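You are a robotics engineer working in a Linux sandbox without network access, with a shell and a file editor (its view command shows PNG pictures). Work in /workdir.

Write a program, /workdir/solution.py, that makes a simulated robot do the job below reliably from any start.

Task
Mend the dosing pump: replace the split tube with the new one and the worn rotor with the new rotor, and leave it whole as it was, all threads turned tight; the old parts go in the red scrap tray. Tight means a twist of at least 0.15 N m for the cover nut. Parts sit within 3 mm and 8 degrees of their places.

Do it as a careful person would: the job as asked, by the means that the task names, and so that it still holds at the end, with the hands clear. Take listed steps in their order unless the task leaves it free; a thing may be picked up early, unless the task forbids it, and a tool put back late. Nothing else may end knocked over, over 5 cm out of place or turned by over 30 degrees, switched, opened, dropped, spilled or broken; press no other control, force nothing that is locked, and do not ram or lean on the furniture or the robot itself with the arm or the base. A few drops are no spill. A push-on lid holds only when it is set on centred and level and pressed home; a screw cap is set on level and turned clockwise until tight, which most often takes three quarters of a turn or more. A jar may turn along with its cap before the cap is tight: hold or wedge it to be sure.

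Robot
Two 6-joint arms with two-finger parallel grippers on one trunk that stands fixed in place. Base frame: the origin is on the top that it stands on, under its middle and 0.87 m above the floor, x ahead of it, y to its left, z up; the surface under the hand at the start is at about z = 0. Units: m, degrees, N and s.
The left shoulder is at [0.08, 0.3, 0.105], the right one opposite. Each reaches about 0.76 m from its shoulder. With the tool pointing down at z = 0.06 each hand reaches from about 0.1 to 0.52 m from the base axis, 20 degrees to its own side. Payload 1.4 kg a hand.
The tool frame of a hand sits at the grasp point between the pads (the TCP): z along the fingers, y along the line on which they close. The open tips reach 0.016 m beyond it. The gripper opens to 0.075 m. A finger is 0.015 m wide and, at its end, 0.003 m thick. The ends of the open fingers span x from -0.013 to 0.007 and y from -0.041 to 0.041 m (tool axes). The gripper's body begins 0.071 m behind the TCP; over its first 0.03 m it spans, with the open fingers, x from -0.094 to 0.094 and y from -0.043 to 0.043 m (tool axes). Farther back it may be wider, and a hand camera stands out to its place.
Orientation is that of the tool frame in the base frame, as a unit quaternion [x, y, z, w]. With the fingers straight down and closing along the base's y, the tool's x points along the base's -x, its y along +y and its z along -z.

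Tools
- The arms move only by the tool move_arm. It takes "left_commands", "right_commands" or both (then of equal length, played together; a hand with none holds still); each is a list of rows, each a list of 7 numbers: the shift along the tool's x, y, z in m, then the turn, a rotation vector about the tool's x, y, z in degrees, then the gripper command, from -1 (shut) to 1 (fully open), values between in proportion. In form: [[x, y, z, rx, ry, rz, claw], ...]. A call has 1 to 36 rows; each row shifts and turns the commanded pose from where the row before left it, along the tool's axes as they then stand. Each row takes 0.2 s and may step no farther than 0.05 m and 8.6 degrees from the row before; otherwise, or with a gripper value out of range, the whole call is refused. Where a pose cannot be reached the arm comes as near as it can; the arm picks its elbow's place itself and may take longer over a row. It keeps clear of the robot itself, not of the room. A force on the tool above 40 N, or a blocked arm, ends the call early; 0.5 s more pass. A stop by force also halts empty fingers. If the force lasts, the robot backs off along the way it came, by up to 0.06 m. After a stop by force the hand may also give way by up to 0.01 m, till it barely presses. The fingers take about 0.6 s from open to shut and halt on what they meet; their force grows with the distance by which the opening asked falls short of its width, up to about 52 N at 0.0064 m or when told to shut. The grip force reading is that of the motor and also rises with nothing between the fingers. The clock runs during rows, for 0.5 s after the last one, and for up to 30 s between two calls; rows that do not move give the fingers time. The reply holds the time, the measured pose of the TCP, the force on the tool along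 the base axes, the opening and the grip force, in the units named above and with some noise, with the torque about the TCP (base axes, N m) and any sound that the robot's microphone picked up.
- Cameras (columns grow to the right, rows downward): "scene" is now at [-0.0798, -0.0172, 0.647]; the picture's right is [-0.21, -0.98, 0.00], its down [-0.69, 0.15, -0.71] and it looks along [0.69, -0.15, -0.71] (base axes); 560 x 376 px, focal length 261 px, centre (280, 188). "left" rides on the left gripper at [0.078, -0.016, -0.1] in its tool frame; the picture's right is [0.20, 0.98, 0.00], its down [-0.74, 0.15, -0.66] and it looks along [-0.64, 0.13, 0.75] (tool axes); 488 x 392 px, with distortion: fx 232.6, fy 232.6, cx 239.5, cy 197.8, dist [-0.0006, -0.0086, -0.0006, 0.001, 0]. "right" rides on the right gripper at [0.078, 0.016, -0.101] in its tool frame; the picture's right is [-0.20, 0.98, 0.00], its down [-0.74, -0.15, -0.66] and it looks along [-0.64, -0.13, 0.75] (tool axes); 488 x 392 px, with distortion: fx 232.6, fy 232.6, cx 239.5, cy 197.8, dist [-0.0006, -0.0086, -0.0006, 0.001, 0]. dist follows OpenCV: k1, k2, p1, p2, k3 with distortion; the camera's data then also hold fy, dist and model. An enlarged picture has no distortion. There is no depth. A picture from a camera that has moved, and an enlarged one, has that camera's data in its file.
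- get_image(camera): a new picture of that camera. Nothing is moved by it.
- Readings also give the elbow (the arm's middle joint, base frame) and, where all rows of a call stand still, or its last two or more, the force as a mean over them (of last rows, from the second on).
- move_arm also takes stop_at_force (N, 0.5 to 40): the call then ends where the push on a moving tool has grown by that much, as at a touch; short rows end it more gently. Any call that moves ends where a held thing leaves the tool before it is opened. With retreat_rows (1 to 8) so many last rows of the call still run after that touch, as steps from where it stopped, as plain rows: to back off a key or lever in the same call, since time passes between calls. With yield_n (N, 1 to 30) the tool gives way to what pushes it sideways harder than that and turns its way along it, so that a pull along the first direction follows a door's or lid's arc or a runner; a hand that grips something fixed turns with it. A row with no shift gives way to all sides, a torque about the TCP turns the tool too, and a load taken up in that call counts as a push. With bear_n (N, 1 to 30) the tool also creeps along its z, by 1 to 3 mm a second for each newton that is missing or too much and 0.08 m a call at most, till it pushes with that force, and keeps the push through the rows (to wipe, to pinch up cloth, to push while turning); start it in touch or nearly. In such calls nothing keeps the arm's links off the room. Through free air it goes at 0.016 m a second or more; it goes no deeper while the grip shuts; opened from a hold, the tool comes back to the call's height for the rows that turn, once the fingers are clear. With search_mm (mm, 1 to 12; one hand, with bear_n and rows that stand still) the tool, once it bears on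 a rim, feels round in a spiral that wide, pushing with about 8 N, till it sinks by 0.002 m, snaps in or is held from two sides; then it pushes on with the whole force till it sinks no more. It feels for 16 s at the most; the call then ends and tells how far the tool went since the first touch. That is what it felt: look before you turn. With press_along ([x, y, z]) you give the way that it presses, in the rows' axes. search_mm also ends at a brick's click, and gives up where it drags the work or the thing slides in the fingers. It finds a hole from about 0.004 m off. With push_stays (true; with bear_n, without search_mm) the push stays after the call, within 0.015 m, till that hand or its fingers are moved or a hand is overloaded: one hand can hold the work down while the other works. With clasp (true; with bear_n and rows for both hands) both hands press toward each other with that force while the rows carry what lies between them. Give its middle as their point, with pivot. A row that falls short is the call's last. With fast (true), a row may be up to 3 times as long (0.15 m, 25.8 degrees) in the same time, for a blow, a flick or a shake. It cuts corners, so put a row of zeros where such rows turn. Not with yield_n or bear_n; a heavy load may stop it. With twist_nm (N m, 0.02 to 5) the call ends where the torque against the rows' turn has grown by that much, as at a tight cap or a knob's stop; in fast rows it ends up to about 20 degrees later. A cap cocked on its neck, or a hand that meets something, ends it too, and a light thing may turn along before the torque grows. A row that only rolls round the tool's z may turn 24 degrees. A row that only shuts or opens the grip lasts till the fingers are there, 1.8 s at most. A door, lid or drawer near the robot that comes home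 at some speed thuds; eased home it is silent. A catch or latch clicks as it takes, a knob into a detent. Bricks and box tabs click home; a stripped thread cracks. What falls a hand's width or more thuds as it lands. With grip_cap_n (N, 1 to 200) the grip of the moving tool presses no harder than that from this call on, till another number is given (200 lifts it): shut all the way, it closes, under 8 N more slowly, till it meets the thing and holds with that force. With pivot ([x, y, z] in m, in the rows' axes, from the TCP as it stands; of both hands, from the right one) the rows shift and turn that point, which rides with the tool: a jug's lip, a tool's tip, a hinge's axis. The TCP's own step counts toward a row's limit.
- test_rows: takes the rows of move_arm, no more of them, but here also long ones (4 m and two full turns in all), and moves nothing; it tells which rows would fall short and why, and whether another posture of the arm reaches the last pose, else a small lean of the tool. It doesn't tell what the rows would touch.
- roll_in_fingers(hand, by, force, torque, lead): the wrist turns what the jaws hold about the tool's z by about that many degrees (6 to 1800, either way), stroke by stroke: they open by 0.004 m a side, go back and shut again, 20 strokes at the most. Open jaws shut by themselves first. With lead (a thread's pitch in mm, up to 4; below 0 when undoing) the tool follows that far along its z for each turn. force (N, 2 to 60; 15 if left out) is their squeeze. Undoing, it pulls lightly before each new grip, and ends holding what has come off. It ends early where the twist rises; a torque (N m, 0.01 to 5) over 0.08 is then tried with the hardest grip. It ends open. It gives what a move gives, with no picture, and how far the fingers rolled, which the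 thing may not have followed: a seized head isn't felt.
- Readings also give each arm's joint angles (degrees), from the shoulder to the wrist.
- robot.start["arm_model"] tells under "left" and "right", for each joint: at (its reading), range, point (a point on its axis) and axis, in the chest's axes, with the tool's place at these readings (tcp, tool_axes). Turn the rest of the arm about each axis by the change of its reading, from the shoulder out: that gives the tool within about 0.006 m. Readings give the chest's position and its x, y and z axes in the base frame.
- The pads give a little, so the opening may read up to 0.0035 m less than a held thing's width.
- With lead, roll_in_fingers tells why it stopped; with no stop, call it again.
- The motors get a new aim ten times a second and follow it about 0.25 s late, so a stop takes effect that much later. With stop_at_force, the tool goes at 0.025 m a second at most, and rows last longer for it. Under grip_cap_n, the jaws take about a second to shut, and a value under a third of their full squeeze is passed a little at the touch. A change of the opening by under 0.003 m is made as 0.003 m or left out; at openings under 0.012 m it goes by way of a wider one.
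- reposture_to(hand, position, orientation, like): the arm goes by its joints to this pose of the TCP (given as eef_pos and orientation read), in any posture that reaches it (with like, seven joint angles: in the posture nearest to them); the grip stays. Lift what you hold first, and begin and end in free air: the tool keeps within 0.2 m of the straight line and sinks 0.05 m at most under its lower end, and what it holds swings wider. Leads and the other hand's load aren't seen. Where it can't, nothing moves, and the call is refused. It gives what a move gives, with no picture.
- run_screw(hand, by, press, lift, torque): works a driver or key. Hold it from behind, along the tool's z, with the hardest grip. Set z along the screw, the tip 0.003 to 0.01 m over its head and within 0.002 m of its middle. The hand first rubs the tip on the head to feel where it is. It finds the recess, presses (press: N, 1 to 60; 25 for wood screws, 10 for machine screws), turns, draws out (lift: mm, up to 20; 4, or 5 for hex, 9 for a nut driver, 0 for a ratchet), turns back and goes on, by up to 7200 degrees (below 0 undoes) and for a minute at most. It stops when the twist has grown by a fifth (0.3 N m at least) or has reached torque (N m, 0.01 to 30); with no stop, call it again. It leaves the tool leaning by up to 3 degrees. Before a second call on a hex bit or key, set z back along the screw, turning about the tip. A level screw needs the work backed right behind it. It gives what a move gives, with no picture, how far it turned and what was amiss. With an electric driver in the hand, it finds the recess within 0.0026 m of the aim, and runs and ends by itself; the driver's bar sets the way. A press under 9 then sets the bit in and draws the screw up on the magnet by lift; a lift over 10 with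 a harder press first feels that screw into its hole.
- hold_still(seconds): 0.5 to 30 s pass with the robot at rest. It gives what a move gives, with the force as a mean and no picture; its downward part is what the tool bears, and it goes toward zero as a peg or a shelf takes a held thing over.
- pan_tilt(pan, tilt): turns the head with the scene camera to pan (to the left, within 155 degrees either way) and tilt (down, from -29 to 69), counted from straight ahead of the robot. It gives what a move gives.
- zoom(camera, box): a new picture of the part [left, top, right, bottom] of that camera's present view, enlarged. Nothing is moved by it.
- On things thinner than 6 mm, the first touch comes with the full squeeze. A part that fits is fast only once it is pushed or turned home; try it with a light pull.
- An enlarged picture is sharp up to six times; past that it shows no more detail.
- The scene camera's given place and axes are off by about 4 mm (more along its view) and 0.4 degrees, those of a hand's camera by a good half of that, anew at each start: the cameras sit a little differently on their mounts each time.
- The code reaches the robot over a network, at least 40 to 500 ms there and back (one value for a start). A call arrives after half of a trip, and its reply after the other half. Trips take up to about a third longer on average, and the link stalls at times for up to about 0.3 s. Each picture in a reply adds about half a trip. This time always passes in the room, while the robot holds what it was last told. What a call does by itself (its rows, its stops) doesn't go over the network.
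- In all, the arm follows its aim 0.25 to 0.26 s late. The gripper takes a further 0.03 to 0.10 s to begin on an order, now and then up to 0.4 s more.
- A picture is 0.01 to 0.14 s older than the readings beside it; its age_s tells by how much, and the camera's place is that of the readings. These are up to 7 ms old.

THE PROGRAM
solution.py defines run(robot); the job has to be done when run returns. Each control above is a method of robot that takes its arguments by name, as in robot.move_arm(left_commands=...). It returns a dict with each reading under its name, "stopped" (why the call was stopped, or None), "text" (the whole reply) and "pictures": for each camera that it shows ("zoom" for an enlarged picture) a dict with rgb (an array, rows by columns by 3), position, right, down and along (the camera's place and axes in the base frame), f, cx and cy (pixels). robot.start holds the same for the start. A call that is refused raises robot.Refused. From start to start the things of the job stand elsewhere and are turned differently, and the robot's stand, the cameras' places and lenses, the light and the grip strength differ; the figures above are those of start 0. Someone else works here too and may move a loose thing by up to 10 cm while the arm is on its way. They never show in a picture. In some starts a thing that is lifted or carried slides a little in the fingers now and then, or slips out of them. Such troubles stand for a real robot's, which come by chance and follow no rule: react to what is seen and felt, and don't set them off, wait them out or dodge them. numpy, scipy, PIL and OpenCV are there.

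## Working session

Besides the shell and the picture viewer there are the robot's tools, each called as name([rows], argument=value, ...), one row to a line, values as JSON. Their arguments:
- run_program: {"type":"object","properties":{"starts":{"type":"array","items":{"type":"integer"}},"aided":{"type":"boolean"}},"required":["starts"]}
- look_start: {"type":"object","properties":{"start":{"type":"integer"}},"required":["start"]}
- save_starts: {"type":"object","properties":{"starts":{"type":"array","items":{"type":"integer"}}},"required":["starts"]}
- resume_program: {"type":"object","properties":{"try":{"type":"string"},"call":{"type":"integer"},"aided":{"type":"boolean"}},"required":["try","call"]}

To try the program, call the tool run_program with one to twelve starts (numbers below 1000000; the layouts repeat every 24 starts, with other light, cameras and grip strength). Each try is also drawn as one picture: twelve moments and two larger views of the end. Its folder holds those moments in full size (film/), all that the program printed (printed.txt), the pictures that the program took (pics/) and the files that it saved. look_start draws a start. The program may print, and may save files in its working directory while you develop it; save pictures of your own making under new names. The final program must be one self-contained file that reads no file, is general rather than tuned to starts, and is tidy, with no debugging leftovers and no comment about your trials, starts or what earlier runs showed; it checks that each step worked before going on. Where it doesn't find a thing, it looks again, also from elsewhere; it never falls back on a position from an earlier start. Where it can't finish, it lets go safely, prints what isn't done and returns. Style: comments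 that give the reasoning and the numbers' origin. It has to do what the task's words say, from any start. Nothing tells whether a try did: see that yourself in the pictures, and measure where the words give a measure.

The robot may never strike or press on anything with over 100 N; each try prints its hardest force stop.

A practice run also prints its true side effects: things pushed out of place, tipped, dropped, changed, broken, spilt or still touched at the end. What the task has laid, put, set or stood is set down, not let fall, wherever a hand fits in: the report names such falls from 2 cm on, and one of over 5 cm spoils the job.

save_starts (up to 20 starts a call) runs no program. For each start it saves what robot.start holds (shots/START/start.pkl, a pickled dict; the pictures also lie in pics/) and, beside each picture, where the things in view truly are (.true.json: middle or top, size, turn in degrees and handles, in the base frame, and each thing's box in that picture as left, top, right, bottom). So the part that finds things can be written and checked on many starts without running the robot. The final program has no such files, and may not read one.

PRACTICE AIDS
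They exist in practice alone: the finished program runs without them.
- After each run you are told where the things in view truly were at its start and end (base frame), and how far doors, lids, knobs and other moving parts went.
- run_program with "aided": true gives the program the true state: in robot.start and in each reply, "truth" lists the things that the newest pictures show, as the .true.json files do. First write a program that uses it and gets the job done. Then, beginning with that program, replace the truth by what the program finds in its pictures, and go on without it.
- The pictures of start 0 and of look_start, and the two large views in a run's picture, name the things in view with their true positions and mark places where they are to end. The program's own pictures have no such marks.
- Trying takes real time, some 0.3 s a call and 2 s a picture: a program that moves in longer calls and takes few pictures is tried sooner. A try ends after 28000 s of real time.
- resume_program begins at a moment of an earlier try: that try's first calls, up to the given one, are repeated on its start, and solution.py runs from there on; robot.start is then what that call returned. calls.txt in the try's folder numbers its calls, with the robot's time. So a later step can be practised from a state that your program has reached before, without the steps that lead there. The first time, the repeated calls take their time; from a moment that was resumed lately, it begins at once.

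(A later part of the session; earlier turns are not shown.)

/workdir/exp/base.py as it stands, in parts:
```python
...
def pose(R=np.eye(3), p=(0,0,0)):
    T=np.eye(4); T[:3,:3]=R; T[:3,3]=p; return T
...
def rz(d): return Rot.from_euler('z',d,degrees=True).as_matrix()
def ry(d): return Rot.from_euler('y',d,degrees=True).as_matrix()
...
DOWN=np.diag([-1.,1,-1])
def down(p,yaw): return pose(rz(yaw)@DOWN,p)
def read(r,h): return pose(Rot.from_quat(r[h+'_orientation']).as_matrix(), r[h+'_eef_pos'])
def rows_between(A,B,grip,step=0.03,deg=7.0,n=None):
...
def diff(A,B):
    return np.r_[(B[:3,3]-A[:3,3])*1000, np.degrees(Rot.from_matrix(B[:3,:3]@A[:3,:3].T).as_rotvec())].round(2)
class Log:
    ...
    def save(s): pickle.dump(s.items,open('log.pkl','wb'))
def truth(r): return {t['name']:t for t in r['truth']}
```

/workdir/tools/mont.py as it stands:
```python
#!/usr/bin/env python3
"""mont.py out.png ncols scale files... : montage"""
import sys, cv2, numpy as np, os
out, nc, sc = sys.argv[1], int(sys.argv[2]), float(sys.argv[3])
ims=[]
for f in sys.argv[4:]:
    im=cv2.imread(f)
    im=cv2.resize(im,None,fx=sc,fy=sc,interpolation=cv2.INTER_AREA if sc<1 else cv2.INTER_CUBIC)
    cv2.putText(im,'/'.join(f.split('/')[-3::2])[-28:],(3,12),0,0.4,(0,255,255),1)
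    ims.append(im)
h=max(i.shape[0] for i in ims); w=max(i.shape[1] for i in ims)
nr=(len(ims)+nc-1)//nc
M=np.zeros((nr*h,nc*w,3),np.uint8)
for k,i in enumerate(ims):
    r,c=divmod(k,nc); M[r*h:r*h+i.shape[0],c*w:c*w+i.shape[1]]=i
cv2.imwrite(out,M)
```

run_program(starts=[0], aided=true)

```text
start 0: the program ran to its end; ended at 65 s after 78 calls; force stops 0; side effects: none; picture: runs/003_start0/film.png
truly, at the start (base frame, m): dosing pump middle [0.334, -0.061, 0.051], turned -63.0 degrees; new tube middle [0.363, 0.189, 0.021], turned -17.0 degrees; new rotor middle [0.267, 0.274, 0.016], turned -123.0 degrees; pump cover middle [0.344, -0.056, 0.069], turned -63.0 degrees; cover nut middle [0.34, -0.058, 0.1], turned -63.0 degrees; split tube middle [0.325, -0.066, 0.063], turned -63.0 degrees; worn rotor middle [0.34, -0.058, 0.058], turned -63.0 degrees; red scrap tray top [0.435, -0.29, 0.004], turned -107.0 degrees; scrap tray middle [0.435, -0.29, 0.016], turned -107.0 degrees; spares tray middle [0.347, 0.194, 0.006], turned -91.0 degrees; pump leaflet middle [0.772, 0.038, 0.133], turned -103.0 degrees
truly, at the end (base frame, m): dosing pump middle [0.334, -0.061, 0.051], turned -63.0 degrees; new tube middle [0.363, 0.189, 0.021], turned -17.0 degrees; new rotor middle [0.267, 0.274, 0.016], turned -123.0 degrees; pump cover middle [0.344, -0.056, 0.069], turned -63.0 degrees; cover nut middle [0.34, -0.058, 0.1], turned -63.0 degrees; split tube middle [0.325, -0.066, 0.063], turned -63.0 degrees; worn rotor middle [0.34, -0.058, 0.058], turned -63.0 degrees; red scrap tray top [0.435, -0.29, 0.004], turned -107.0 degrees; spares tray middle [0.347, 0.194, 0.006], turned -91.0 degrees; scrap tray middle [0.435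, -0.29, 0.016], turned -107.0 degrees; pump leaflet middle [0.772, 0.038, 0.133], turned -103.0 degrees
 -28.5   -0.3    0.66  -0.31  -2.87] [35.6, 28.8, 0.0, 62.5, 87.9, 89.7, 11.5] [-0.6, 0.5, -0.4] 49.0
2 [ 0.  0. 12.] [  2.   -28.5   -0.3    0.66  -0.31  -2.87] [35.6, 28.8, 0.0, 62.5, 87.9, 89.7, 11.5] [0.4, 0.7, 0.2] 49.8
2 [ 0.  0. 10.] [  2.2  -28.3   -1.6    0.66  -0.31  -2.99] [35.5, 28.8, 0.0, 62.9, 87.6, 89.7, 11.5] [0.7, 0.6, 0.0] 50.6
2 [0. 0. 8.] [  2.2  -28.4   -4.     0.55  -0.34  -2.87] [35.6, 28.8, 0.0, 63.5, 87.1, 89.7, 11.5] [-1.6, -1.0, 0.0] 51.4
2 [0. 0. 6.] [  2.1  -28.    -6.2    0.55  -0.34  -2.87] [35.6, 28.7, 0.0, 64.0, 86.6, 89.7, 11.5] [0.6, 0.3, 0.9] 52.2
2 [0. 0. 4.] [  1.7  -28.4   -8.2    0.53  -0.23  -2.87] [35.6, 28.6, 0.0, 64.8, 86.1, 89.7, 11.5] [1.4, 0.8, 0.2] 53.0
2 [0. 0. 2.] [  2.   -28.   -10.1    0.53  -0.23  -2.87] [35.6, 28.6, 0.0, 65.2, 85.7, 89.7, 11.5] [0.2, 0.0, -0.2] 53.9
2 [0. 0. 0.] [  1.8  -28.   -12.5    0.53  -0.23  -2.87] [35.6, 28.5, 0.0, 65.9, 85.2, 89.7, 11.5] [1.7, 0.6, 1.1] 54.8
2 [ 0.  0. -2.] [  2.2  -28.4  -14.4    0.8   -0.4   -2.99] [35.6, 28.2, 0.0, 66.8, 84.3, 89.7, 11.5] [1.2, 0.3, 0.2] 55.6
2 [ 0.  0. -4.] [  1.9  -28.3  -16.4    0.8   -0.4   -2.87] [35.6, 28.0, 0.0, 67.6, 83.7, 89.7, 11.5] [1.1, 0.6, 0.3] 56.4
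2 [ 0.  0. -6.] [  1.9  -28.5  -18.5    0.55  -0.34  -2.99] [35.6, 28.0, 0.0, 68.0, 83.4, 89.7, 11.5] [1.1, 0.7, 0.5] 57.2
2 [ 0.  0. -8.] [  2.1  -28.   -20.     0.69  -0.42  -2.87] [35.6, 27.9, 0.0, 68.4, 82.9, 89.7, 11.5] [1.4, 0.7, 0.5] 58.0
2 [  0.   0. -10.] [  2.5  -28.2  -23.     0.8   -0.4   -2.99] [35.6, 27.9, 0.0, 69.1, 82.2, 89.7, 11.5] [0.3, 0.7, 0.6] 58.8
2 [  0.   0. -12.] [  2.5  -28.   -23.8    0.8   -0.4   -2.99] [35.6, 27.9, 0.0, 69.4, 81.9, 89.7, 11.5] [1.4, 1.0, 1.5] 59.6
2 [  0.   0. -10.] [  2.3  -28.4  -23.4    0.8   -0.4   -2.99] [35.5, 27.8, 0.0, 69.3, 82.1, 89.7, 11.5] [0.5, 0.8, -1.6] 60.4
2 [ 0.  0. -8.] [  2.2  -28.5  -22.3    0.66  -0.31  -2.99] [35.6, 27.9, 0.0, 69.1, 82.3, 89.7, 11.5] [-0.4, -0.4, 0.1] 61.2
2 [ 0.  0. -6.] [  2.2  -28.4  -19.9    0.8   -0.4   -2.99] [35.6, 27.9, 0.0, 68.5, 82.9, 89.7, 11.5] [0.2, 0.4, -0.1] 62.0
2 [ 0.  0. -4.] [  1.5  -28.6  -17.     0.8   -0.4   -2.99] [35.5, 27.9, 0.0, 67.8, 83.5, 89.7, 11.5] [-0.3, 0.1, -0.6] 62.9
2 [ 0.  0. -2.] [  1.6  -28.2  -14.5    0.83  -0.51  -2.87] [35.6, 27.9, 0.0, 67.2, 84.0, 89.7, 11.5] [-4.0, -2.4, -2.1] 63.8
2 [0. 0. 0.] [  2.   -28.3  -12.2    0.88  -0.73  -2.99] [35.6, 27.8, 0.0, 66.7, 84.4, 89.7, 11.5] [-1.2, -0.5, 0.7] 64.6
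['stopped', 'text', 'taken', 'truth', 'pictures'] taken
```

```bash
cd /workdir; ls runs/003_start0 runs/003_start0/pics; sed -n '1,3p;19,21p' runs/003_start0/printed.txt; grep -A60 '^hold' runs/003_start0/printed.txt | sed 's/  */ /g' | cut -c1-140 | head -50
```

```text
runs/003_start0:
calls.txt
film
film.png
log.pkl
pics
printed.txt
solution.py

runs/003_start0/pics:
000_left.json
000_left.png
000_right.json
000_right.png
000_scene.json
000_scene.png
006_right.json
006_right.png
089_right.json
089_right.png
zero [ 0.   0.2 -0.1  0.   0.   0. ] [ 0.   -0.2   0.    0.   -0.11  0.  ] []
zero [ 0.   0.2 -0.1  0.   0.   0. ] [ 0.   -0.2   0.    0.   -0.11  0.  ] []
time: 2.0
right_finger_force: 0.1
right_joint angles: [0.4, 26.4, 0.0, 73.2, 82.2, 89.7, -0.5]
right_elbow: [0.197, -0.2991, 0.341]
hold [ 5.3 -27.1 -5.3 0.53 -0.23 -2.76] [0.5, -0.1, 0.2]
0 [2. 0. 0.] [ 6.3 -27. -5.5 0.5 -0.12 -2.76] [35.4, 30.1, 0.0, 61.8, 87.7, 89.7, 11.2] [-0.4, -1.1, -0.4] 7.0
0 [4. 0. 0.] [ 8.6 -26.5 -5.6 0.53 -0.23 -2.99] [35.2, 30.5, 0.0, 61.2, 87.8, 89.7, 11.2] [-1.1, -0.5, 0.4] 7.8
0 [6. 0. 0.] [ 10.1 -26.7 -5.8 0.53 -0.23 -2.99] [35.1, 31.0, 0.0, 60.6, 87.9, 89.7, 11.1] [-3.1, -2.1, -1.0] 8.6
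0 [8. 0. 0.] [ 12.1 -27.1 -6.4 0.55 -0.34 -3.1 ] [34.9, 31.1, 0.0, 60.4, 87.8, 89.7, 11.0] [-0.7, -0.9, -0.5] 9.4
0 [10. 0. 0.] [ 13.9 -28.4 -6.5 0.55 -0.34 -3.1 ] [34.6, 31.3, 0.0, 60.2, 87.9, 89.7, 10.7] [-1.1, -1.0, -1.0] 10.2
0 [12. 0. 0.] [ 13.9 -28.3 -6.5 0.55 -0.34 -3.1 ] [34.6, 31.3, 0.0, 60.2, 87.8, 89.7, 10.7] [-1.4, -0.1, 0.1] 11.0
0 [10. 0. 0.] [ 13. -28.1 -7. 0.55 -0.34 -2.99] [34.7, 31.2, 0.0, 60.5, 87.7, 89.7, 10.7] [0.8, -0.1, 0.3] 11.8
0 [8. 0. 0.] [ 11.4 -28.4 -8.6 0.47 -0. -2.99] [34.8, 31.0, 0.0, 61.1, 87.6, 89.7, 10.8] [1.4, 1.3, -0.2] 12.6
0 [6. 0. 0.] [ 9.7 -28.3 -9.1 0.36 -0.03 -2.87] [35.0, 30.7, 0.0, 61.8, 87.3, 89.7, 10.9] [0.3, 0.6, 0.2] 13.4
0 [4. 0. 0.] [ 7.1 -28.5 -9.3 0.33 0.08 -2.87] [35.1, 30.1, 0.0, 62.8, 86.9, 89.7, 11.1] [0.9, -0.1, 0.2] 14.2
0 [2. 0. 0.] [ 4.9 -28.2 -9.3 0.33 0.08 -2.87] [35.3, 29.7, 0.0, 63.5, 86.7, 89.7, 11.2] [-1.5, -0.9, -0.3] 15.0
0 [0. 0. 0.] [ 3.9 -28.6 -8.9 0.47 -0. -2.87] [35.4, 29.3, 0.0, 64.0, 86.5, 89.7, 11.3] [0.0, 0.6, -0.6] 15.9
0 [-2. 0. 0.] [ 0.6 -27.7 -9.3 0.47 -0. -2.87] [35.8, 28.7, 0.0, 64.9, 86.2, 89.7, 11.7] [0.6, 0.6, 0.8] 16.7
0 [-4. 0. 0.] [ -0.5 -27.5 -8.2 0.5 -0.12 -2.87] [35.9, 28.4, 0.0, 65.2, 86.1, 89.7, 11.8] [2.0, 2.8, 0.6] 17.5
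0 [-6. 0. 0.] [ -3. -27.2 -9.1 0.47 -0. -2.87] [36.1, 28.0, 0.0, 65.9, 85.8, 89.7, 12.0] [1.4, 0.5, 0.1] 18.3
0 [-8. 0. 0.] [ -4.9 -27.8 -9. 0.47 -0. -2.99] [36.2, 27.5, 0.0, 66.7, 85.6, 89.7, 12.2] [0.6, 0.2, 0.4] 19.1
0 [-10. 0. 0.] [ -6.6 -27.3 -8.4 0.47 -0. -2.87] [36.4, 27.2, 0.0, 67.0, 85.5, 89.7, 12.3] [1.8, 1.1, 0.9] 19.9
0 [-12. 0. 0.] [ -8.9 -28. -9. 0.45 0.11 -2.99] [36.5, 26.6, 0.0, 67.9, 85.3, 89.7, 12.5] [2.3, 1.5, 0.4] 20.7
0 [-10. 0. 0.] [ -8.4 -27.7 -8.1 0.47 -0. -2.99] [36.5, 26.7, 0.0, 67.6, 85.4, 89.7, 12.5] [0.0, -0.5, 0.2] 21.5
0 [-8. 0. 0.] [ -6. -27.5 -6.4 0.66 -0.31 -3.1 ] [36.4, 26.9, 0.0, 66.9, 85.5, 89.7, 12.5] [0.0, 0.0, -0.1] 22.3
0 [-6. 0. 0.] [ -4.4 -27.1 -6.9 0.66 -0.31 -3.1 ] [36.2, 27.3, 0.0, 66.3, 85.7, 89.7, 12.3] [-0.5, -1.5, -1.0] 23.1
0 [-4. 0. 0.] [ -2.1 -27.1 -7.2 0.66 -0.31 -3.1 ] [36.1, 27.7, 0.0, 65.8, 85.8, 89.7, 12.1] [-1.0, -0.3, -0.8] 23.9
0 [-2. 0. 0.] [ 0.2 -26.5 -6.6 0.8 -0.4 -3.1] [35.9, 28.3, 0.0, 64.8, 86.1, 89.7, 12.0] [-0.6, -1.1, -0.7] 24.7
0 [0. 0. 0.] [ 1.6 -26.1 -7. 0.8 -0.4 -3.1] [35.9, 28.6, 0.0, 64.4, 86.2, 89.7, 11.9] [-0.4, -0.3, -0.9] 25.5
1 [0. 2. 0.] [ 2.2 -25.1 -6.2 0.69 -0.42 -2.99] [35.9, 29.0, 0.0, 63.6, 86.6, 89.7, 12.0] [-1.4, -0.6, -1.1] 26.3
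1 [0. 4. 0.] [ 2.7 -23.4 -6.7 0.8 -0.4 -2.87] [36.1, 29.5, 0.0, 63.0, 86.8, 89.7, 12.0] [-1.4, -2.1, 0.0] 27.1
1 [0. 6. 0.] [ 3.6 -22.4 -6.5 0.8 -0.4 -2.99] [36.1, 29.8, 0.0, 62.6, 86.9, 89.7, 12.1] [0.7, 0.5, 0.6] 27.9
1 [0. 8. 0.] [ 2.3 -20.3 -6.1 0.66 -0.31 -2.87] [36.5, 30.0, 0.0, 62.1, 87.3, 89.7, 12.4] [-1.2, -1.4, -1.4] 28.8
1 [ 0. 10. 0.] [ 3.1 -18.3 -6.5 0.66 -0.31 -2.87] [36.6, 30.4, 0.0, 61.6, 87.3, 89.7, 12.5] [-0.9, -0.8, -1.4] 29.6
1 [ 0. 12. 0.] [ 3.3 -16.2 -6.7 0.8 -0.4 -2.87] [36.9, 30.7, 0.0, 61.1, 87.4, 89.7, 12.8] [-0.9, -0.5, -0.7] 30.4
1 [ 0. 10. 0.] [ 3.4 -16.8 -6.7 0.66 -0.31 -2.99] [36.8, 30.7, 0.0, 61.2, 87.4, 89.7, 12.8] [0.0, 0.0, -0.1] 31.2
1 [0. 8. 0.] [ 3.1 -18.6 -8.6 0.47 -0. -2.99] [36.6, 30.7, 0.0, 61.8, 87.2, 89.7, 12.6] [1.5, 1.0, 1.0] 32.0
1 [0. 6. 0.] [ 2.3 -20.5 -9.1 0.47 -0. -3.1 ] [36.4, 30.2, 0.0, 62.5, 87.0, 89.7, 12.5] [2.9, 2.1, 1.4] 32.8
1 [0. 4. 0.] [ 2.7 -22.3 -8.9 0.47 -0. -3.1 ] [36.2, 30.1, 0.0, 62.7, 87.0, 89.7, 12.3] [1.4, 1.3, 0.1] 33.6
1 [0. 2. 0.] [ 2.2 -23.8 -8.6 0.47 -0. -2.99] [36.1, 29.6, 0.0, 63.3, 86.8, 89.7, 12.1] [1.7, 2.4, 1.9] 34.4
1 [0. 0. 0.] [ 1.7 -26.3 -9.2 0.47 -0. -3.1 ] [35.8, 29.1, 0.0, 64.2, 86.4, 89.7, 11.9] [1.0, 1.2, 0.6] 35.2
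1 [ 0. -2. 0.] [ 1.9 -28.1 -8.9 0.47 -0. -3.1 ] [35.6, 28.9, 0.0, 64.4, 86.4, 89.7, 11.7] [0.5, 0.2, 0.6] 36.0
1 [ 0. -4. 0.] [ 1.8 -30.2 -9.2 0.47 -0. -3.1 ] [35.3, 28.6, 0.0, 65.1, 86.1, 89.7, 11.4] [1.3, 0.7, 0.2] 36.9
1 [ 0. -6. 0.] [ 2.5 -32.6 -8.6 0.5 -0.12 -3.1 ] [35.0, 28.3, 0.0, 65.4, 86.1, 89.7, 11.1] [0.7, 0.4, 0.8] 37.6
1 [ 0. -8. 0.] [ 2.5 -34.8 -9.1 0.36 -0.03 -3.1 ] [34.7, 28.0, 0.0, 65.9, 85.9, 89.7, 10.8] [-0.9, 0.3, 0.5] 38.5
1 [ 0. -10. 0.] [ 1.4 -37. -8.9 0.36 -0.03 -3.1 ] [34.6, 27.4, 0.0, 66.7, 85.6, 89.7, 10.7] [0.8, 0.7, 0.8] 39.3
1 [ 0. -12. 0.] [ 2. -39.3 -9.1 0.36 -0.03 -3.1 ] [34.3, 27.2, 0.0, 67.1, 85.5, 89.7, 10.4] [0.7, 1.2, 0.0] 40.1
1 [ 0. -10. 0.] [ 1.6 -38.2 -8.5 0.36 -0.03 -2.99] [34.4, 27.2, 0.0, 66.9, 85.6, 89.7, 10.4] [-0.9, -0.5, -0.1] 40.9
1 [ 0. -8. 0.] [ 2.1 -37. -7.3 0.53 -0.23 -2.99] [34.5, 27.2, 0.0, 66.6, 85.6, 89.7, 10.5] [-0.4, -0.4, -0.6] 41.7
1 [ 0. -6. 0.] [ 2.7 -35. -6.1 0.69 -0.42 -2.87] [34.7, 27.6, 0.0, 65.7, 85.9, 89.7, 10.7] [-1.2, -0.3, -0.6] 42.5
1 [ 0. -4. 0.] [ 2.8 -33.1 -6.7 0.66 -0.31 -2.87] [35.0, 28.0, 0.0, 65.3, 86.0, 89.7, 10.9] [-1.0, -0.3, -0.9] 43.3
1 [ 0. -2. 0.] [ 2.6 -30.6 -7. 0.69 -0.42 -2.87] [35.3, 28.3, 0.0, 64.9, 86.1, 89.7, 11.2] [-1.5, -0.7, -0.4] 44.1
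1 [0. 0. 0.] [ 2.1 -28.1 -6.2 0.66 -0.31 -2.87] [35.6, 28.6, 0.0, 64.2, 86.5, 89.7, 11.5] [-0.5, -0.6, -0.7] 44.9
2 [0. 0. 2.] [ 2.1 -28.5 -4.5 0.8 -0.4 -2.87] [35.6, 28.6, 0.0, 63.8, 86.8, 89.7, 11.5] [-1.0, 0.5, -1.1] 45.7
```

```bash
cd /workdir; grep -A24 '^go' runs/003_start0/printed.txt | cut -c1-300 | grep -v left_; python3 - <<'EOF'
import pickle
L=pickle.load(open('runs/003_start0/log.pkl','rb'))
print(list(L[3][2]), len(L[3][1]['right_commands']), L[3][1]['right_commands'][0])
EOF
```

```text
go [  5.4  -27.    -5.2    0.53  -0.23  -2.76] [35.5, 29.9, 0.0, 62.0, 87.6, 89.7, 11.2] [0.3, 0.6, 0.6] None
time: 4.4
right_eef_pos: [0.3454, -0.085, 0.1448]
right_orientation: [-0.21, 0.978, 0.004, 0.003]
right_ft_force: [0.3, 0.6, 0.6]
right_wrist_torque: [0.01, 0.01, -0.01]
right_width: 0.0749
right_finger_force: 0.0
right_joint angles: [35.5, 29.9, 0.0, 62.0, 87.6, 89.7, 11.2]
right_elbow: [0.1829, -0.212, 0.334]
right hand out of reach, approached as far as the arm can: row 9 (row 9: joint 4 at its end (1 is at the shoulder); short by 0.028 m and 3.0 degrees)
right joints allow a turn about the tool's z of: [110.0, -130.0]
chest position: [-0.0001, 0.0001, 0.1049]
chest axes: [[1.0, 0.0, 0.0], [0.0, 1.0, 0.0], [0.0, 0.0, 1.0]]
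head pan, tilt: [-12.1, 45.2]
hold [  5.3  -27.1   -5.3    0.53  -0.23  -2.76] [0.5, -0.1, 0.2]
0 [2. 0. 0.] [  6.3  -27.    -5.5    0.5   -0.12  -2.76] [35.4, 30.1, 0.0, 61.8, 87.7, 89.7, 11.2] [-0.4, -1.1, -0.4] 7.0
['stopped', 'text', 'time', 'left_eef_pos', 'left_orientation', 'left_ft_force', 'left_wrist_torque', 'left_width', 'left_finger_force', 'left_joint angles', 'left_elbow', 'right_eef_pos', 'right_orientation', 'right_ft_force', 'right_wrist_torque', 'right_width', 'right_finger_force', 'right_joint angles', 'right_elbow', 'right hand out of reach, approached as far as the arm can', "right joints allow a turn about the tool's z of", 'chest position', 'chest axes', 'head pan, tilt', 'truth', 'pictures'] 9 [0.0060946341385391106, 0.02671249883926497, -0.002937549744993736, 0.07293786934375163, -0.19379110243709471, -2.897890144632263, 1.0]
```

View /workdir/runs/003_start0/pics/006_right.png

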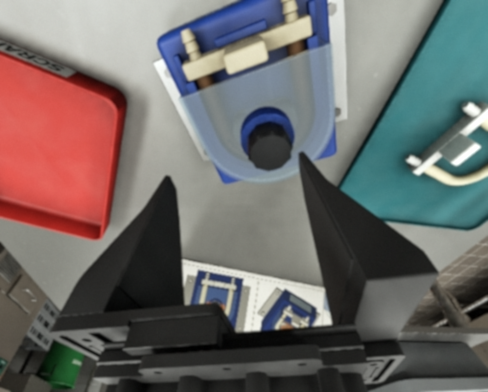

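```bash
cd /workdir; cat > exp/kin.py <<'EOF'
class Kin:
    IDX=[0,1,3,4,5,6]
    def __init__(s,start,h):
        m=start['arm_model'][h]; i=s.IDX
        s.at=np.array(m['at'])[i]; s.range=np.array(m['range'])[i]
        s.chest=pose(np.array(start['chest axes']).T,start['chest position'])
        s.pt=np.array(m['point'])[i]; s.ax=np.array(m['axis'])[i]; s.ax/=np.linalg.norm(s.ax,axis=1)[:,None]
        u,_,vt=np.linalg.svd(np.array(m['tool_axes']).T)
        s.T0=pose(u@vt,m['tcp'])
    def fk(s,q,jac=False):
        T=s.chest.copy(); A=[];P=[]
        for k in range(6):
            A.append(T[:3,:3]@s.ax[k]); P.append(T[:3,:3]@s.pt[k]+T[:3,3])
            R=Rot.from_rotvec(s.ax[k]*np.radians(q[k]-s.at[k])).as_matrix()
            T=T@pose(R,s.pt[k]-R@s.pt[k])
        T=T@s.T0
        if not jac: return T
        A=np.array(A);P=np.array(P)
        return T,np.r_[np.cross(A,T[:3,3]-P).T,A.T]
    def ik(s,T,q0=None):
        q=np.array(s.at if q0 is None else q0,float)
        for it in range(60):
            F,J=s.fk(q,True)
            e=np.r_[T[:3,3]-F[:3,3],Rot.from_matrix(T[:3,:3]@F[:3,:3].T).as_rotvec()]
            if np.abs(e).max()<1e-6: return q
            dq=np.degrees(np.linalg.solve(J.T@J+1e-6*np.eye(6),J.T@e))
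            q+=dq*min(1,20/np.abs(dq).max())
        return None
EOF
cat exp/base.py exp/kin.py > tmp/k.py; cat >> tmp/k.py <<'EOF'
s=pickle.load(open('shots/0/start.pkl','rb'))
K=Kin(s,'right')
L=pickle.load(open('runs/003_start0/log.pkl','rb'))
r=L[3][2]; print(diff(read(r,'right'),K.fk(np.array(r['right_joint angles'])[K.IDX])))
print('r   '+' '.join(f'{z:5.2f}' for z in (0.02,.06,.08,.1,.12,.14,.16,.18,.2)))
for rr in np.arange(0.15,0.6,0.03):
    o=[]
    for z in (0.02,.06,.08,.1,.12,.14,.16,.18,.2):
        q=K.ik(down([0.06+rr,-0.3,z],0))
        o.append('  -  ' if q is None else f'{q[3]:5.1f}')
    print(f'{rr:.2f}',' '.join(o), K.ik(down([0.06+rr,-0.3,0.1],0)))
print(K.ik(down([0.4,-0.3,0.1],30)),K.ik(down([0.3,-0.05,0.1],0)))
K=Kin(s,'left')
print(K.ik(down([0.4,0.3,0.1],30)),K.ik(down([0.3,-0.05,0.1],0)))
EOF
python3 tmp/k.py
```

```text
[-0.04  0.29  0.25  0.01  0.01  0.05]
r    0.02  0.06  0.08  0.10  0.12  0.14  0.16  0.18  0.20
0.15  52.2  62.7  67.6  72.4  76.9  81.4  85.8  90.2  94.6 [ -0.0269 -17.0783 124.7132  72.3583  90.0044  -0.0374]
0.18  51.0  61.1  66.0  70.7  75.3  79.8  84.3  88.8  93.3 [ -0.023  -10.2377 119.5686  70.6623  90.0044  -0.0335]
0.21  50.7  60.5  65.2  69.8  74.4  78.9  83.5  88.0  92.7 [ -0.0201  -3.5918 113.7645  69.8204  90.0044  -0.0306]
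0.24  51.3  60.6  65.2  69.8  74.3  78.9  83.5  88.1  92.9 [ -0.0178   2.9261 107.2865  69.7806  90.0044  -0.0283]
0.27  52.6  61.6  66.0  70.5  75.0  79.6  84.2  89.0  94.0 [ -0.0159   9.4029 100.0777  70.5126  90.0044  -0.0264]
0.30  54.6  63.2  67.6  72.0  76.5  81.1  85.9  90.9  96.2 [-0.0144 15.9512 92.0197 72.0223 90.0044 -0.0248]
0.33  57.2  65.6  70.0  74.4  78.9  83.7  88.7  94.1 100.1 [-0.0131 22.7285 82.8903 74.3745 90.0044 -0.0235]
0.36  60.6  68.9  73.2  77.7  82.5  87.6  93.1  99.5 108.2 [-0.0119 29.988  72.2577 77.7475 90.0044 -0.0224]
0.39  64.9  73.3  77.8  82.6  87.9  93.9 101.7   -     -   [-0.011  38.2436 59.145  82.6045 90.0044 -0.0215]
0.42  70.6  79.5  84.6  90.6  98.9   -     -     -     -   [-0.0102 49.1819 40.1657 90.6455 90.0044 -0.0207]
0.45  79.1  91.8   -     -     -     -     -     -     -   None
0.48   -     -     -     -     -     -     -     -     -   None
0.51   -     -     -     -     -     -     -     -     -   None
0.54   -     -     -     -     -     -     -     -     -   None
0.57   -     -     -     -     -     -     -     -     -   None
[  3.3168  23.8346  81.3262  74.832   90.0047 -26.6937] [41.3373 23.7232 81.4846 74.7856 90.0037 41.3268]
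[-3.3077 23.8179 81.3308 74.8479 89.9991 26.6931] [50.9502 43.7503 49.8013 86.4451 89.9991 50.951 ]
```

```bash
cd /workdir; cat > exp/mv.py <<'EOF'
OUT=open('out.txt','w')
def say(*a): print(*a,file=OUT,flush=True)
BASE={'left':np.array([0.06,0.3]),'right':np.array([0.06,-0.3])}
def radial(h,p): 
    d=np.asarray(p)[:2]-BASE[h]; return np.degrees(np.arctan2(d[1],d[0]))
def leaned(p,yaw,lean,toward=None):
    """tool down with heading yaw; fingers lean toward heading `toward` by lean"""
    t=yaw if toward is None else toward
    return pose(rz(t)@ry(-lean)@rz(yaw-t)@DOWN,p)
def go(R,h,T,grip,it=2,step=0.03,**kw):
    for i in range(it):
        A=read(R.last,h)
        rows=rows_between(A,T,grip,step)
        for k in range(0,len(rows),36):
            r=R.move_arm(**{h+'_commands':rows[k:k+36]},**kw)
            for key in r:
                if 'reach' in key: say('   ',key,r[key])
            if r['stopped']: say('    stopped',r['stopped']); return r
    return r
def proj(pic,P):
    d=np.asarray(P)-pic['position']; z=d@pic['along']
    return np.stack([pic['cx']+pic['f']*(d@pic['right'])/z,pic['cy']+pic['f']*(d@pic['down'])/z],-1)
def tiles(R,cam,P,size,n=2):
    pic=R.get_image(camera=cam)['pictures'][cam]
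    c=proj(pic,P); d=np.linalg.norm(np.asarray(P)-pic['position'])
    H,W=pic['rgb'].shape[:2]
    hh=pic['f']*size/d/2; ww=hh*W/H
    c=np.clip(c,[ww,hh],[W-ww,H-hh])
    for j in range(n):
        for i in range(n):
            l=c[0]-ww+2*ww*i/n; t=c[1]-hh+2*hh*j/n
            R.zoom(camera=cam,box=[int(max(0,l-2)),int(max(0,t-2)),int(min(W,l+2*ww/n+2)),int(min(H,t+2*hh/n+2))])
def run(robot):
    R=Log(robot)
    try: main(R)
    finally: R.save()
EOF
cat > exp/e2.py <<'EOF'
def main(R):
    h='right'; K=Kin(R.start,h)
    nut=np.array(truth(R.start)['cover nut']['centre'])
    tiles(R,'scene',nut+[0,0,-0.05],0.2,2)
    for p,yaw,lean in (((0.33,-0.07,0.16),35,12),((0.30,-0.13,0.15),35,0),((0.33,-0.10,0.16),110,10),((0.33,-0.10,0.16),-50,10)):
        T=leaned(p,yaw,lean,radial(h,p)); say(K.ik(T))
        r=go(R,h,T,1); say(diff(T,read(r,h)))
        tiles(R,h,nut+[0,0,-0.05],0.2,2)
    h='left'; K=Kin(R.start,h); tube=np.array(truth(R.start)['new tube']['centre']); rot=np.array(truth(R.start)['new rotor']['centre'])
    for P,sz,d,yaw in ((tube,0.14,0.03,0),(tube,0.14,0.03,-100),(tube,0.14,0.0,90),(rot,0.07,0.02,0),(rot,0.07,0.0,-33),(rot,0.07,0.0,57)):
        p=P+rz(yaw)@[d,0,0.1 if sz>0.1 else 0.05]
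        T=leaned(p,yaw,0); say(K.ik(T))
        r=go(R,h,T,1); say(diff(T,read(r,h)))
        tiles(R,h,P,sz,2 if sz>0.1 else 1)
EOF
cat exp/base.py exp/kin.py exp/mv.py exp/e2.py > solution.py
```

```text
(no output)
```

run_program(starts=[0], aided=true)

```text
start 0: the program ran to its end; ended at 44 s after 66 calls; force stops 0; side effects: none; picture: runs/004_start0/film.png
truly, at the start (base frame, m): dosing pump middle [0.334, -0.061, 0.051], turned -63.0 degrees; new tube middle [0.363, 0.189, 0.021], turned -17.0 degrees; new rotor middle [0.267, 0.274, 0.016], turned -123.0 degrees; pump cover middle [0.344, -0.056, 0.069], turned -63.0 degrees; cover nut middle [0.34, -0.058, 0.1], turned -63.0 degrees; split tube middle [0.325, -0.066, 0.063], turned -63.0 degrees; worn rotor middle [0.34, -0.058, 0.058], turned -63.0 degrees; red scrap tray top [0.435, -0.29, 0.004], turned -107.0 degrees; scrap tray middle [0.435, -0.29, 0.016], turned -107.0 degrees; spares tray middle [0.347, 0.194, 0.006], turned -91.0 degrees; pump leaflet middle [0.772, 0.038, 0.133], turned -103.0 degrees
truly, at the end (base frame, m): dosing pump middle [0.334, -0.061, 0.051], turned -63.0 degrees; new tube middle [0.363, 0.189, 0.021], turned -17.0 degrees; new rotor middle [0.267, 0.274, 0.016], turned -123.0 degrees; pump cover middle [0.344, -0.056, 0.069], turned -63.0 degrees; cover nut middle [0.34, -0.058, 0.1], turned -63.0 degrees; split tube middle [0.325, -0.066, 0.063], turned -63.0 degrees; worn rotor middle [0.34, -0.058, 0.058], turned -63.0 degrees; red scrap tray top [0.435, -0.29, 0.004], turned -107.0 degrees; spares tray middle [0.347, 0.194, 0.006], turned -91.0 degrees; scrap tray middle [0.435, -0.29, 0.016], turned -107.0 degrees
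```

```bash
cd /workdir; cat runs/004_start0/out.txt; ls runs/004_start0/pics/*.png | xargs -n1 basename | tr '\n' ' '; cat > tools/pics.py <<'EOF'
import json,glob,cv2,numpy as np,os,pickle
def load(f):
    d=json.load(open(f[:-4]+'.json'))
    for k in('position','right','down','along'): d[k]=np.array(d[k])
    d['rgb']=cv2.imread(f)[:,:,::-1].copy(); d['file']=f
    return d
def stitch(ps):
    f=np.mean([p['f'] for p in ps])
    bs=np.array([[(0-p['cx'])/p['f'],(0-p['cy'])/p['f'],(p['rgb'].shape[1]-p['cx'])/p['f'],(p['rgb'].shape[0]-p['cy'])/p['f']] for p in ps])
    x0,y0=bs[:,:2].min(0); x1,y1=bs[:,2:].max(0)
    W,H=int((x1-x0)*f),int((y1-y0)*f); cx,cy=-x0*f,-y0*f
    out=np.zeros((H,W,3),np.uint8)
    for p in ps:
        s=f/p['f']; M=np.array([[s,0,cx-s*p['cx']],[0,s,cy-s*p['cy']]])
        w=cv2.warpAffine(p['rgb'],M,(W,H),flags=cv2.INTER_CUBIC,borderMode=cv2.BORDER_REPLICATE)
        m=cv2.warpAffine(np.ones(p['rgb'].shape[:2],np.uint8),M,(W,H),flags=cv2.INTER_NEAREST)>0
        out[m]=w[m]
    d=dict(ps[0]); d.update(rgb=out,f=f,cx=cx,cy=cy); return d
def groups(run):
    """runs of consecutive zooms that share a camera place, stitched"""
    G=[];cur=[]
    for f in sorted(glob.glob(run+'/pics/*.png')):
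        if 'zoom' in f:
            p=load(f)
            if cur and np.linalg.norm(p['position']-cur[0]['position'])>0.002: G.append(cur);cur=[]
            cur.append(p)
        elif cur: G.append(cur);cur=[]
    if cur: G.append(cur)
    return [stitch(g) for g in G]
def save(f,rgb): cv2.imwrite(f,np.ascontiguousarray(rgb[:,:,::-1]))
EOF
python3 - <<'EOF'
import sys; sys.path.insert(0,'tools')
from pics import *
for i,g in enumerate(groups('runs/004_start0')):
    save(f'tmp/g{i}.png',g['rgb']); print(i,g['file'],g['rgb'].shape,g['f'])
EOF
tools/mont.py tmp/m.png 2 0.8 tmp/g{1,2,3,4}.png
```

```text
[39.7493 17.6192 75.2716 75.1033 89.8633  4.7536]
[ 0.5   0.3   0.5   0.22 -0.26  0.12]
[35.2494 14.862  82.0312 83.1    90.0044  0.2389]
[-0.2  -1.1  -0.7  -0.25  0.04  0.17]
[ 44.0292   8.5863  87.6976  73.7918  91.3032 -66.094 ]
[-0.2  -0.4   0.3   0.1  -0.12 -0.06]
[28.4361  6.4618 90.5071 73.1221 88.602  78.5471]
[ 0.1   0.6   0.2  -0.04  0.08  0.11]
[16.4202 27.4758 71.2392 81.2816 89.9991 16.421 ]
[ 0.2  -0.2   0.7  -0.11 -0.11  0.11]
[ 32.3652  15.6987  87.5503  76.7475  89.9991 -67.634 ]
[-0.09 -0.16 -0.   -0.06  0.25 -0.14]
[ 12.503    8.3272  96.5266  75.1428  89.999  102.5038]
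    left hand out of reach, approached as far as the arm can row 8 (row 8: joint 6 at its end (1 is at the shoulder); short by 0.002 m and 6.0 degrees)
    left hand out of reach, approached as far as the arm can row 1 (row 1: joint 6 at its end (1 is at the shoulder); short by 0.002 m and 7.0 degrees)
[ -5.4  -22.9    0.2    0.2   -0.2  122.99]
[  5.5027   1.7203 116.3816  61.8947  89.9992   5.5035]
[-0.4   0.2   0.3  -0.11  0.    0.  ]
[ 11.5932  -3.3457 121.3699  61.9723  89.9992 -21.406 ]
[-0.7   0.    0.9  -0.24 -0.41  0.12]
[ -2.6586  -7.3163 124.9426  62.3704  89.9991  54.3423]
[-1.3   1.1  -0.5  -0.26  0.25  0.23]
000_left.png 000_right.png 000_scene.png 001_scene.png 002_zoom.png 003_zoom.png 004_zoom.png 005_zoom.png 008_right.png 009_zoom.png 010_zoom.png 011_zoom.png 012_zoom.png 016_right.png 017_zoom.png 018_zoom.png 019_zoom.png 020_zoom.png 024_right.png 025_zoom.png 026_zoom.png 027_zoom.png 028_zoom.png 032_right.png 033_zoom.png 034_zoom.png 035_zoom.png 036_zoom.png 039_left.png 040_zoom.png 041_zoom.png 042_zoom.png 043_zoom.png 047_left.png 048_zoom.png 049_zoom.png 050_zoom.png 051_zoom.png 054_left.png 055_zoom.png 056_zoom.png 057_zoom.png 059_zoom.png 063_left.png 064_zoom.png 067_left.png 068_zoom.png 072_left.png 073_zoom.png 0 runs/004_start0/pics/002_zoom.png (714, 1071, 3) 2482.95
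1 runs/004_start0/pics/009_zoom.png (768, 962, 3) 840.4250000000001
2 runs/004_start0/pics/017_zoom.png (768, 957, 3) 942.0500000000001
3 runs/004_start0/pics/025_zoom.png (768, 956, 3) 898.825
4 runs/004_start0/pics/033_zoom.png (768, 962, 3) 833.75
5 runs/004_start0/pics/040_zoom.png (764, 954, 3) 1100.125
6 runs/004_start0/pics/048_zoom.png (763, 955, 3) 1097.625
7 runs/004_start0/pics/055_zoom.png (765, 953, 3) 1102.9
8 runs/004_start0/pics/064_zoom.png (391, 488, 3) 865.8
9 runs/004_start0/pics/068_zoom.png (392, 488, 3) 910.9
10 runs/004_start0/pics/073_zoom.png (391, 488, 3) 910.9
```

View /workdir/tmp/m.png

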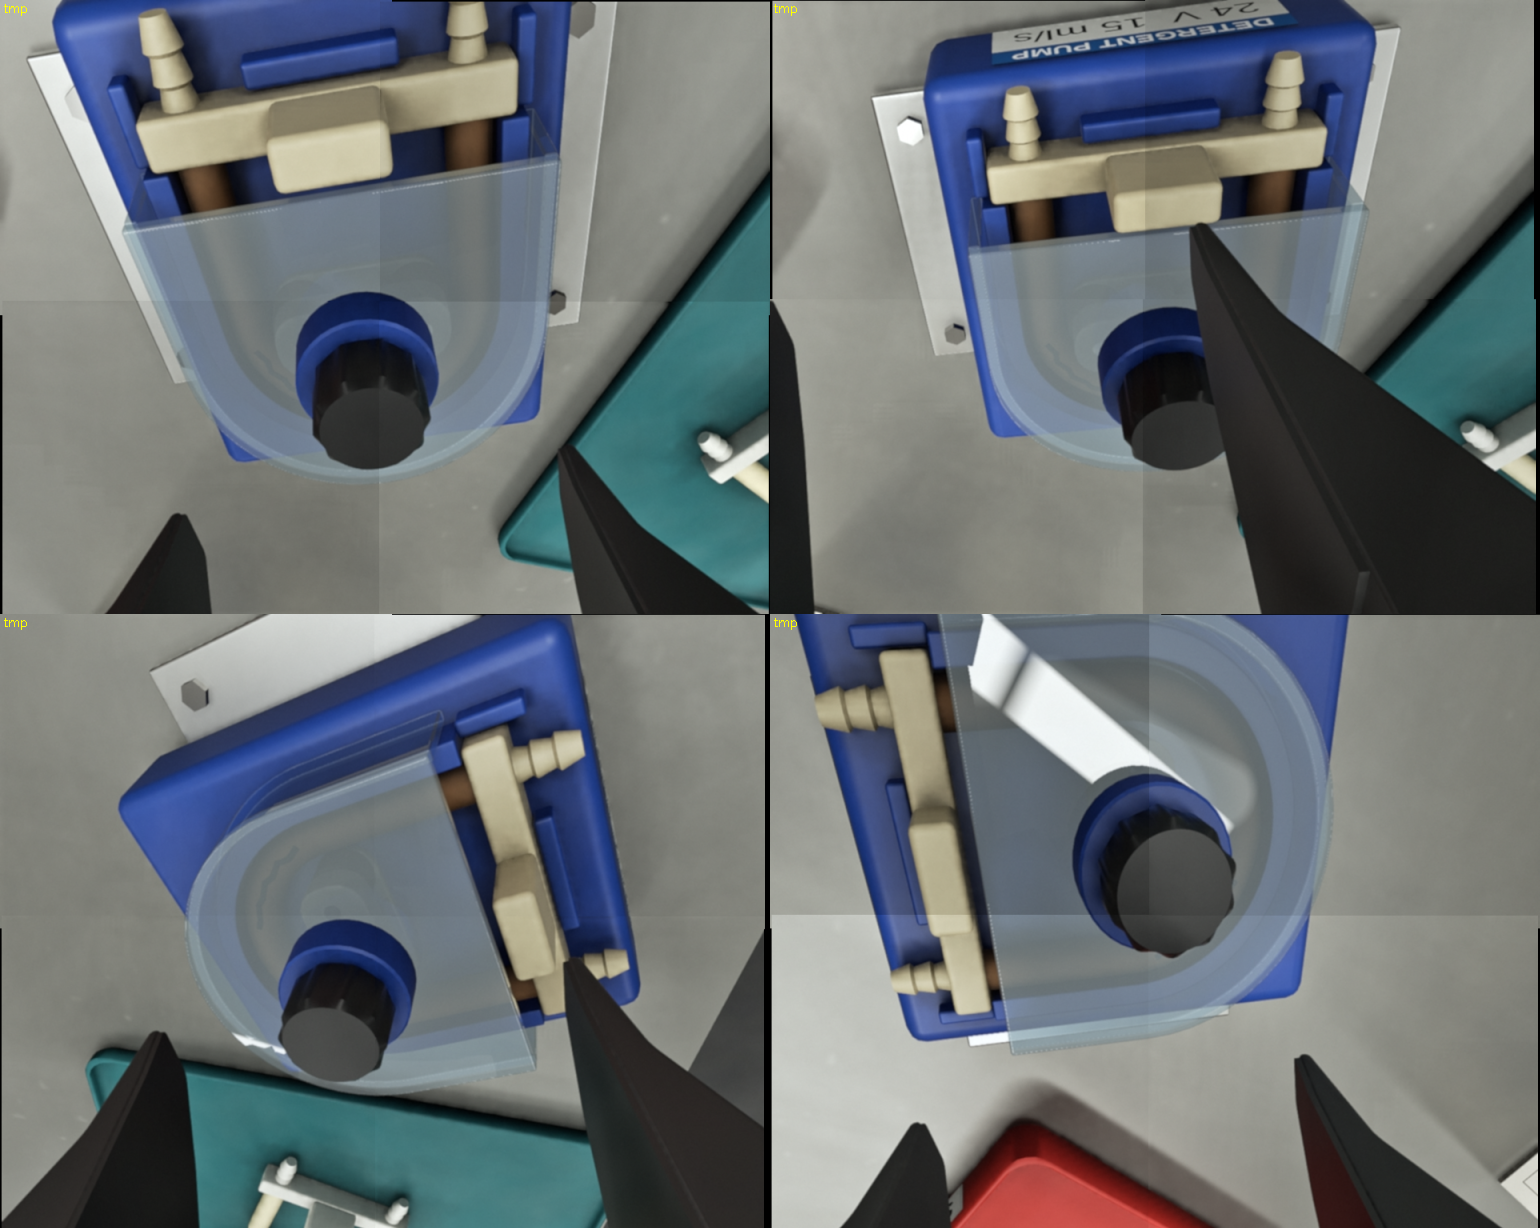

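```bash
cd /workdir; tools/mont.py tmp/a.png 2 0.7 tmp/g{5,6}.png; tools/mont.py tmp/b.png 3 0.91 tmp/g{8,9,10}.png; python3 -c "
import cv2,numpy as np
a=cv2.imread('tmp/a.png');b=cv2.imread('tmp/b.png');w=min(a.shape[1],b.shape[1]);cv2.imwrite('tmp/m.png',np.vstack([a[:,:w],b[:,:w]]))"
```

```text
(no output)
```

View /workdir/tmp/m.png

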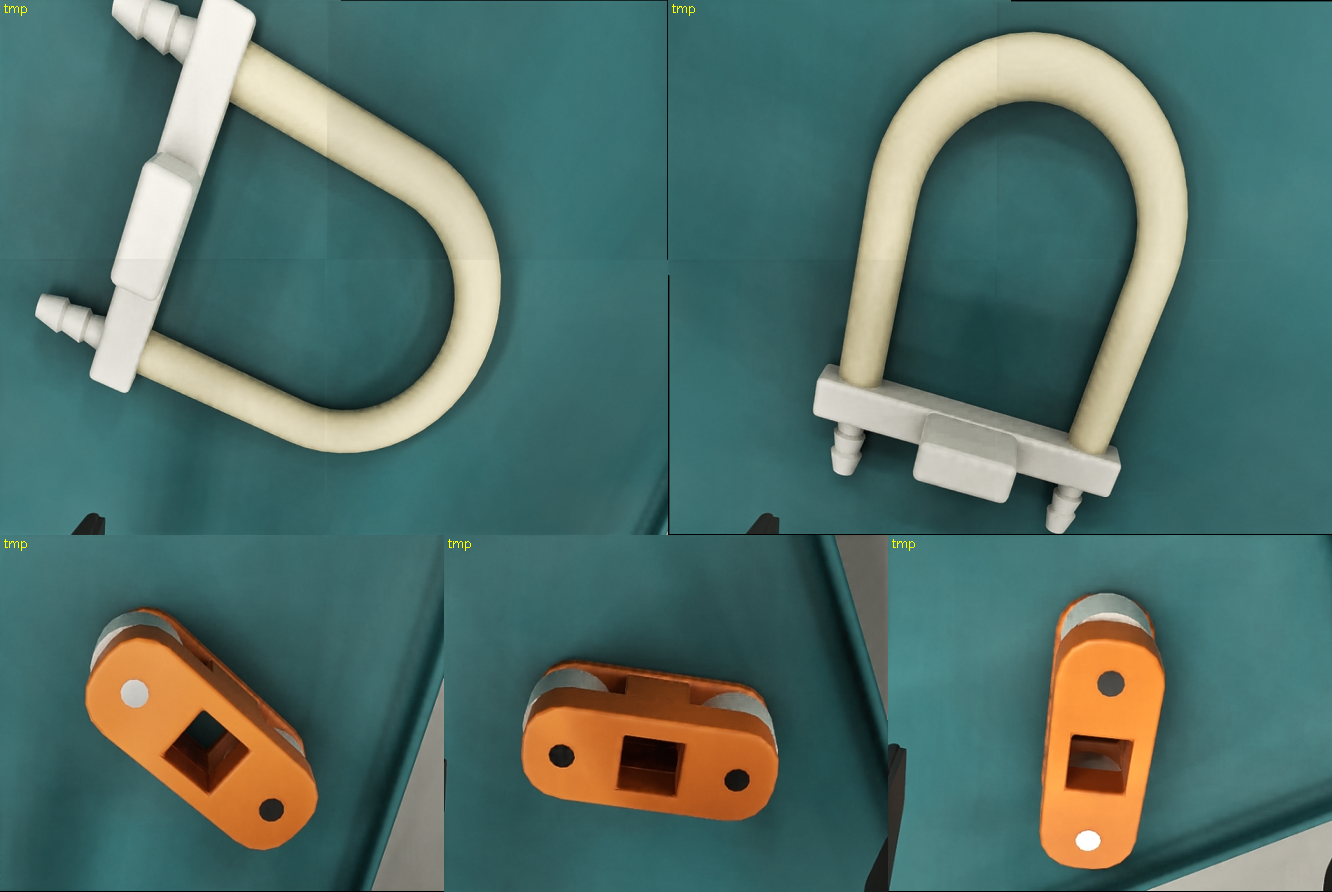

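```bash
cd /workdir; python3 - <<'EOF'
import json,numpy as np
rows={}
for i in range(12):
    T={t['name']:t for t in json.load(open(f'shots/{i}/pics/000_scene.true.json'))['things']}
    a=np.radians(T['dosing pump']['yaw']); R=np.array([[np.cos(a),-np.sin(a)],[np.sin(a),np.cos(a)]])
    o=np.array(T['worn rotor']['centre'][:2])
    for n in('dosing pump','pump cover','split tube','cover nut'):
        rows.setdefault(n,[]).append(R.T@(np.array(T[n]['centre'][:2])-o)*1000)
    print(i,[T[n]['yaw']-T['dosing pump']['yaw'] for n in('pump cover','split tube','cover nut','worn rotor')],end=' ')
print()
for n in rows: print(n,np.mean(rows[n],0).round(2),np.std(rows[n],0).round(2))
for i in range(0,12,3):
    for c in('left','right'):
        d=json.load(open(f'shots/{i}/pics/000_{c}.json')); print({k:d[k] for k in d if k in('f','fy','cx','cy','dist')},end=' ')
    print()
EOF
cat > exp/e3.py <<'EOF'
def main(R):
    # the right gripper seen from the left camera and from the head
    P=np.array([0.33,-0.0,0.20])
    go(R,'left',leaned((0.30,0.17,0.17),-60,55),1)
    for yaw,grip in ((0,1),(90,1),(90,-0.4)):
        T=leaned((0.30,-0.12,0.15),yaw,0)
        r=go(R,'right',T,grip); say(diff(T,read(r,'right')),r['right_width'])
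        R.hold_still(seconds=1)
        tiles(R,'left',T[:3,3]+[0,0,0.05],0.22,1)
        tiles(R,'scene',T[:3,3]+[0,0,0.05],0.2,1)
        r=R.zoom(camera='right',box=[0,0,488,392]); say(r['text'],{k:v for k,v in r['pictures']['zoom'].items() if k!='rgb'})
EOF
cat exp/base.py exp/kin.py exp/mv.py exp/e3.py > solution.py
```

```text
0 [0.0, 0.0, 0.0, 0.0] 1 [0.0, 0.0, 0.0, 0.0] 2 [0.0, 0.0, 0.0, 0.0] 3 [0.0, 0.0, 0.0, 0.0] 4 [0.0, 0.0, 0.0, 0.0] 5 [0.0, 0.0, 0.0, 0.0] 6 [0.0, 0.0, 0.0, 0.0] 7 [0.0, 0.0, 0.0, 0.0] 8 [0.0, 0.0, 0.0, 0.0] 9 [0.0, 0.0, 0.0, 0.0] 10 [0.0, 0.0, 0.0, 0.0] 11 [0.0, 0.0, 0.0, 0.0] 
dosing pump [ 0.12 -5.99] [0.53 0.32]
pump cover [0.06 4.6 ] [0.4  0.43]
split tube [  0.07 -16.34] [0.36 0.44]
cover nut [0. 0.] [0. 0.]
{'f': 232.6, 'cx': 239.5, 'cy': 197.8, 'fy': 232.6, 'dist': [-0.0006, -0.0086, -0.0006, 0.001, 0]} {'f': 232.6, 'cx': 239.5, 'cy': 197.8, 'fy': 232.6, 'dist': [-0.0006, -0.0086, -0.0006, 0.001, 0]} 
{'f': 232.6, 'cx': 239.5, 'cy': 197.8, 'fy': 232.6, 'dist': [-0.0006, -0.0086, -0.0006, 0.001, 0]} {'f': 232.6, 'cx': 239.5, 'cy': 197.8, 'fy': 232.6, 'dist': [-0.0006, -0.0086, -0.0006, 0.001, 0]} 
{'f': 232.6, 'cx': 239.5, 'cy': 197.8, 'fy': 232.6, 'dist': [-0.0006, -0.0086, -0.0006, 0.001, 0]} {'f': 232.6, 'cx': 239.5, 'cy': 197.8, 'fy': 232.6, 'dist': [-0.0006, -0.0086, -0.0006, 0.001, 0]} 
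{'f': 232.6, 'cx': 239.5, 'cy': 197.8, 'fy': 232.6, 'dist': [-0.0006, -0.0086, -0.0006, 0.001, 0]} {'f': 232.6, 'cx': 239.5, 'cy': 197.8, 'fy': 232.6, 'dist': [-0.0006, -0.0086, -0.0006, 0.001, 0]} 
```

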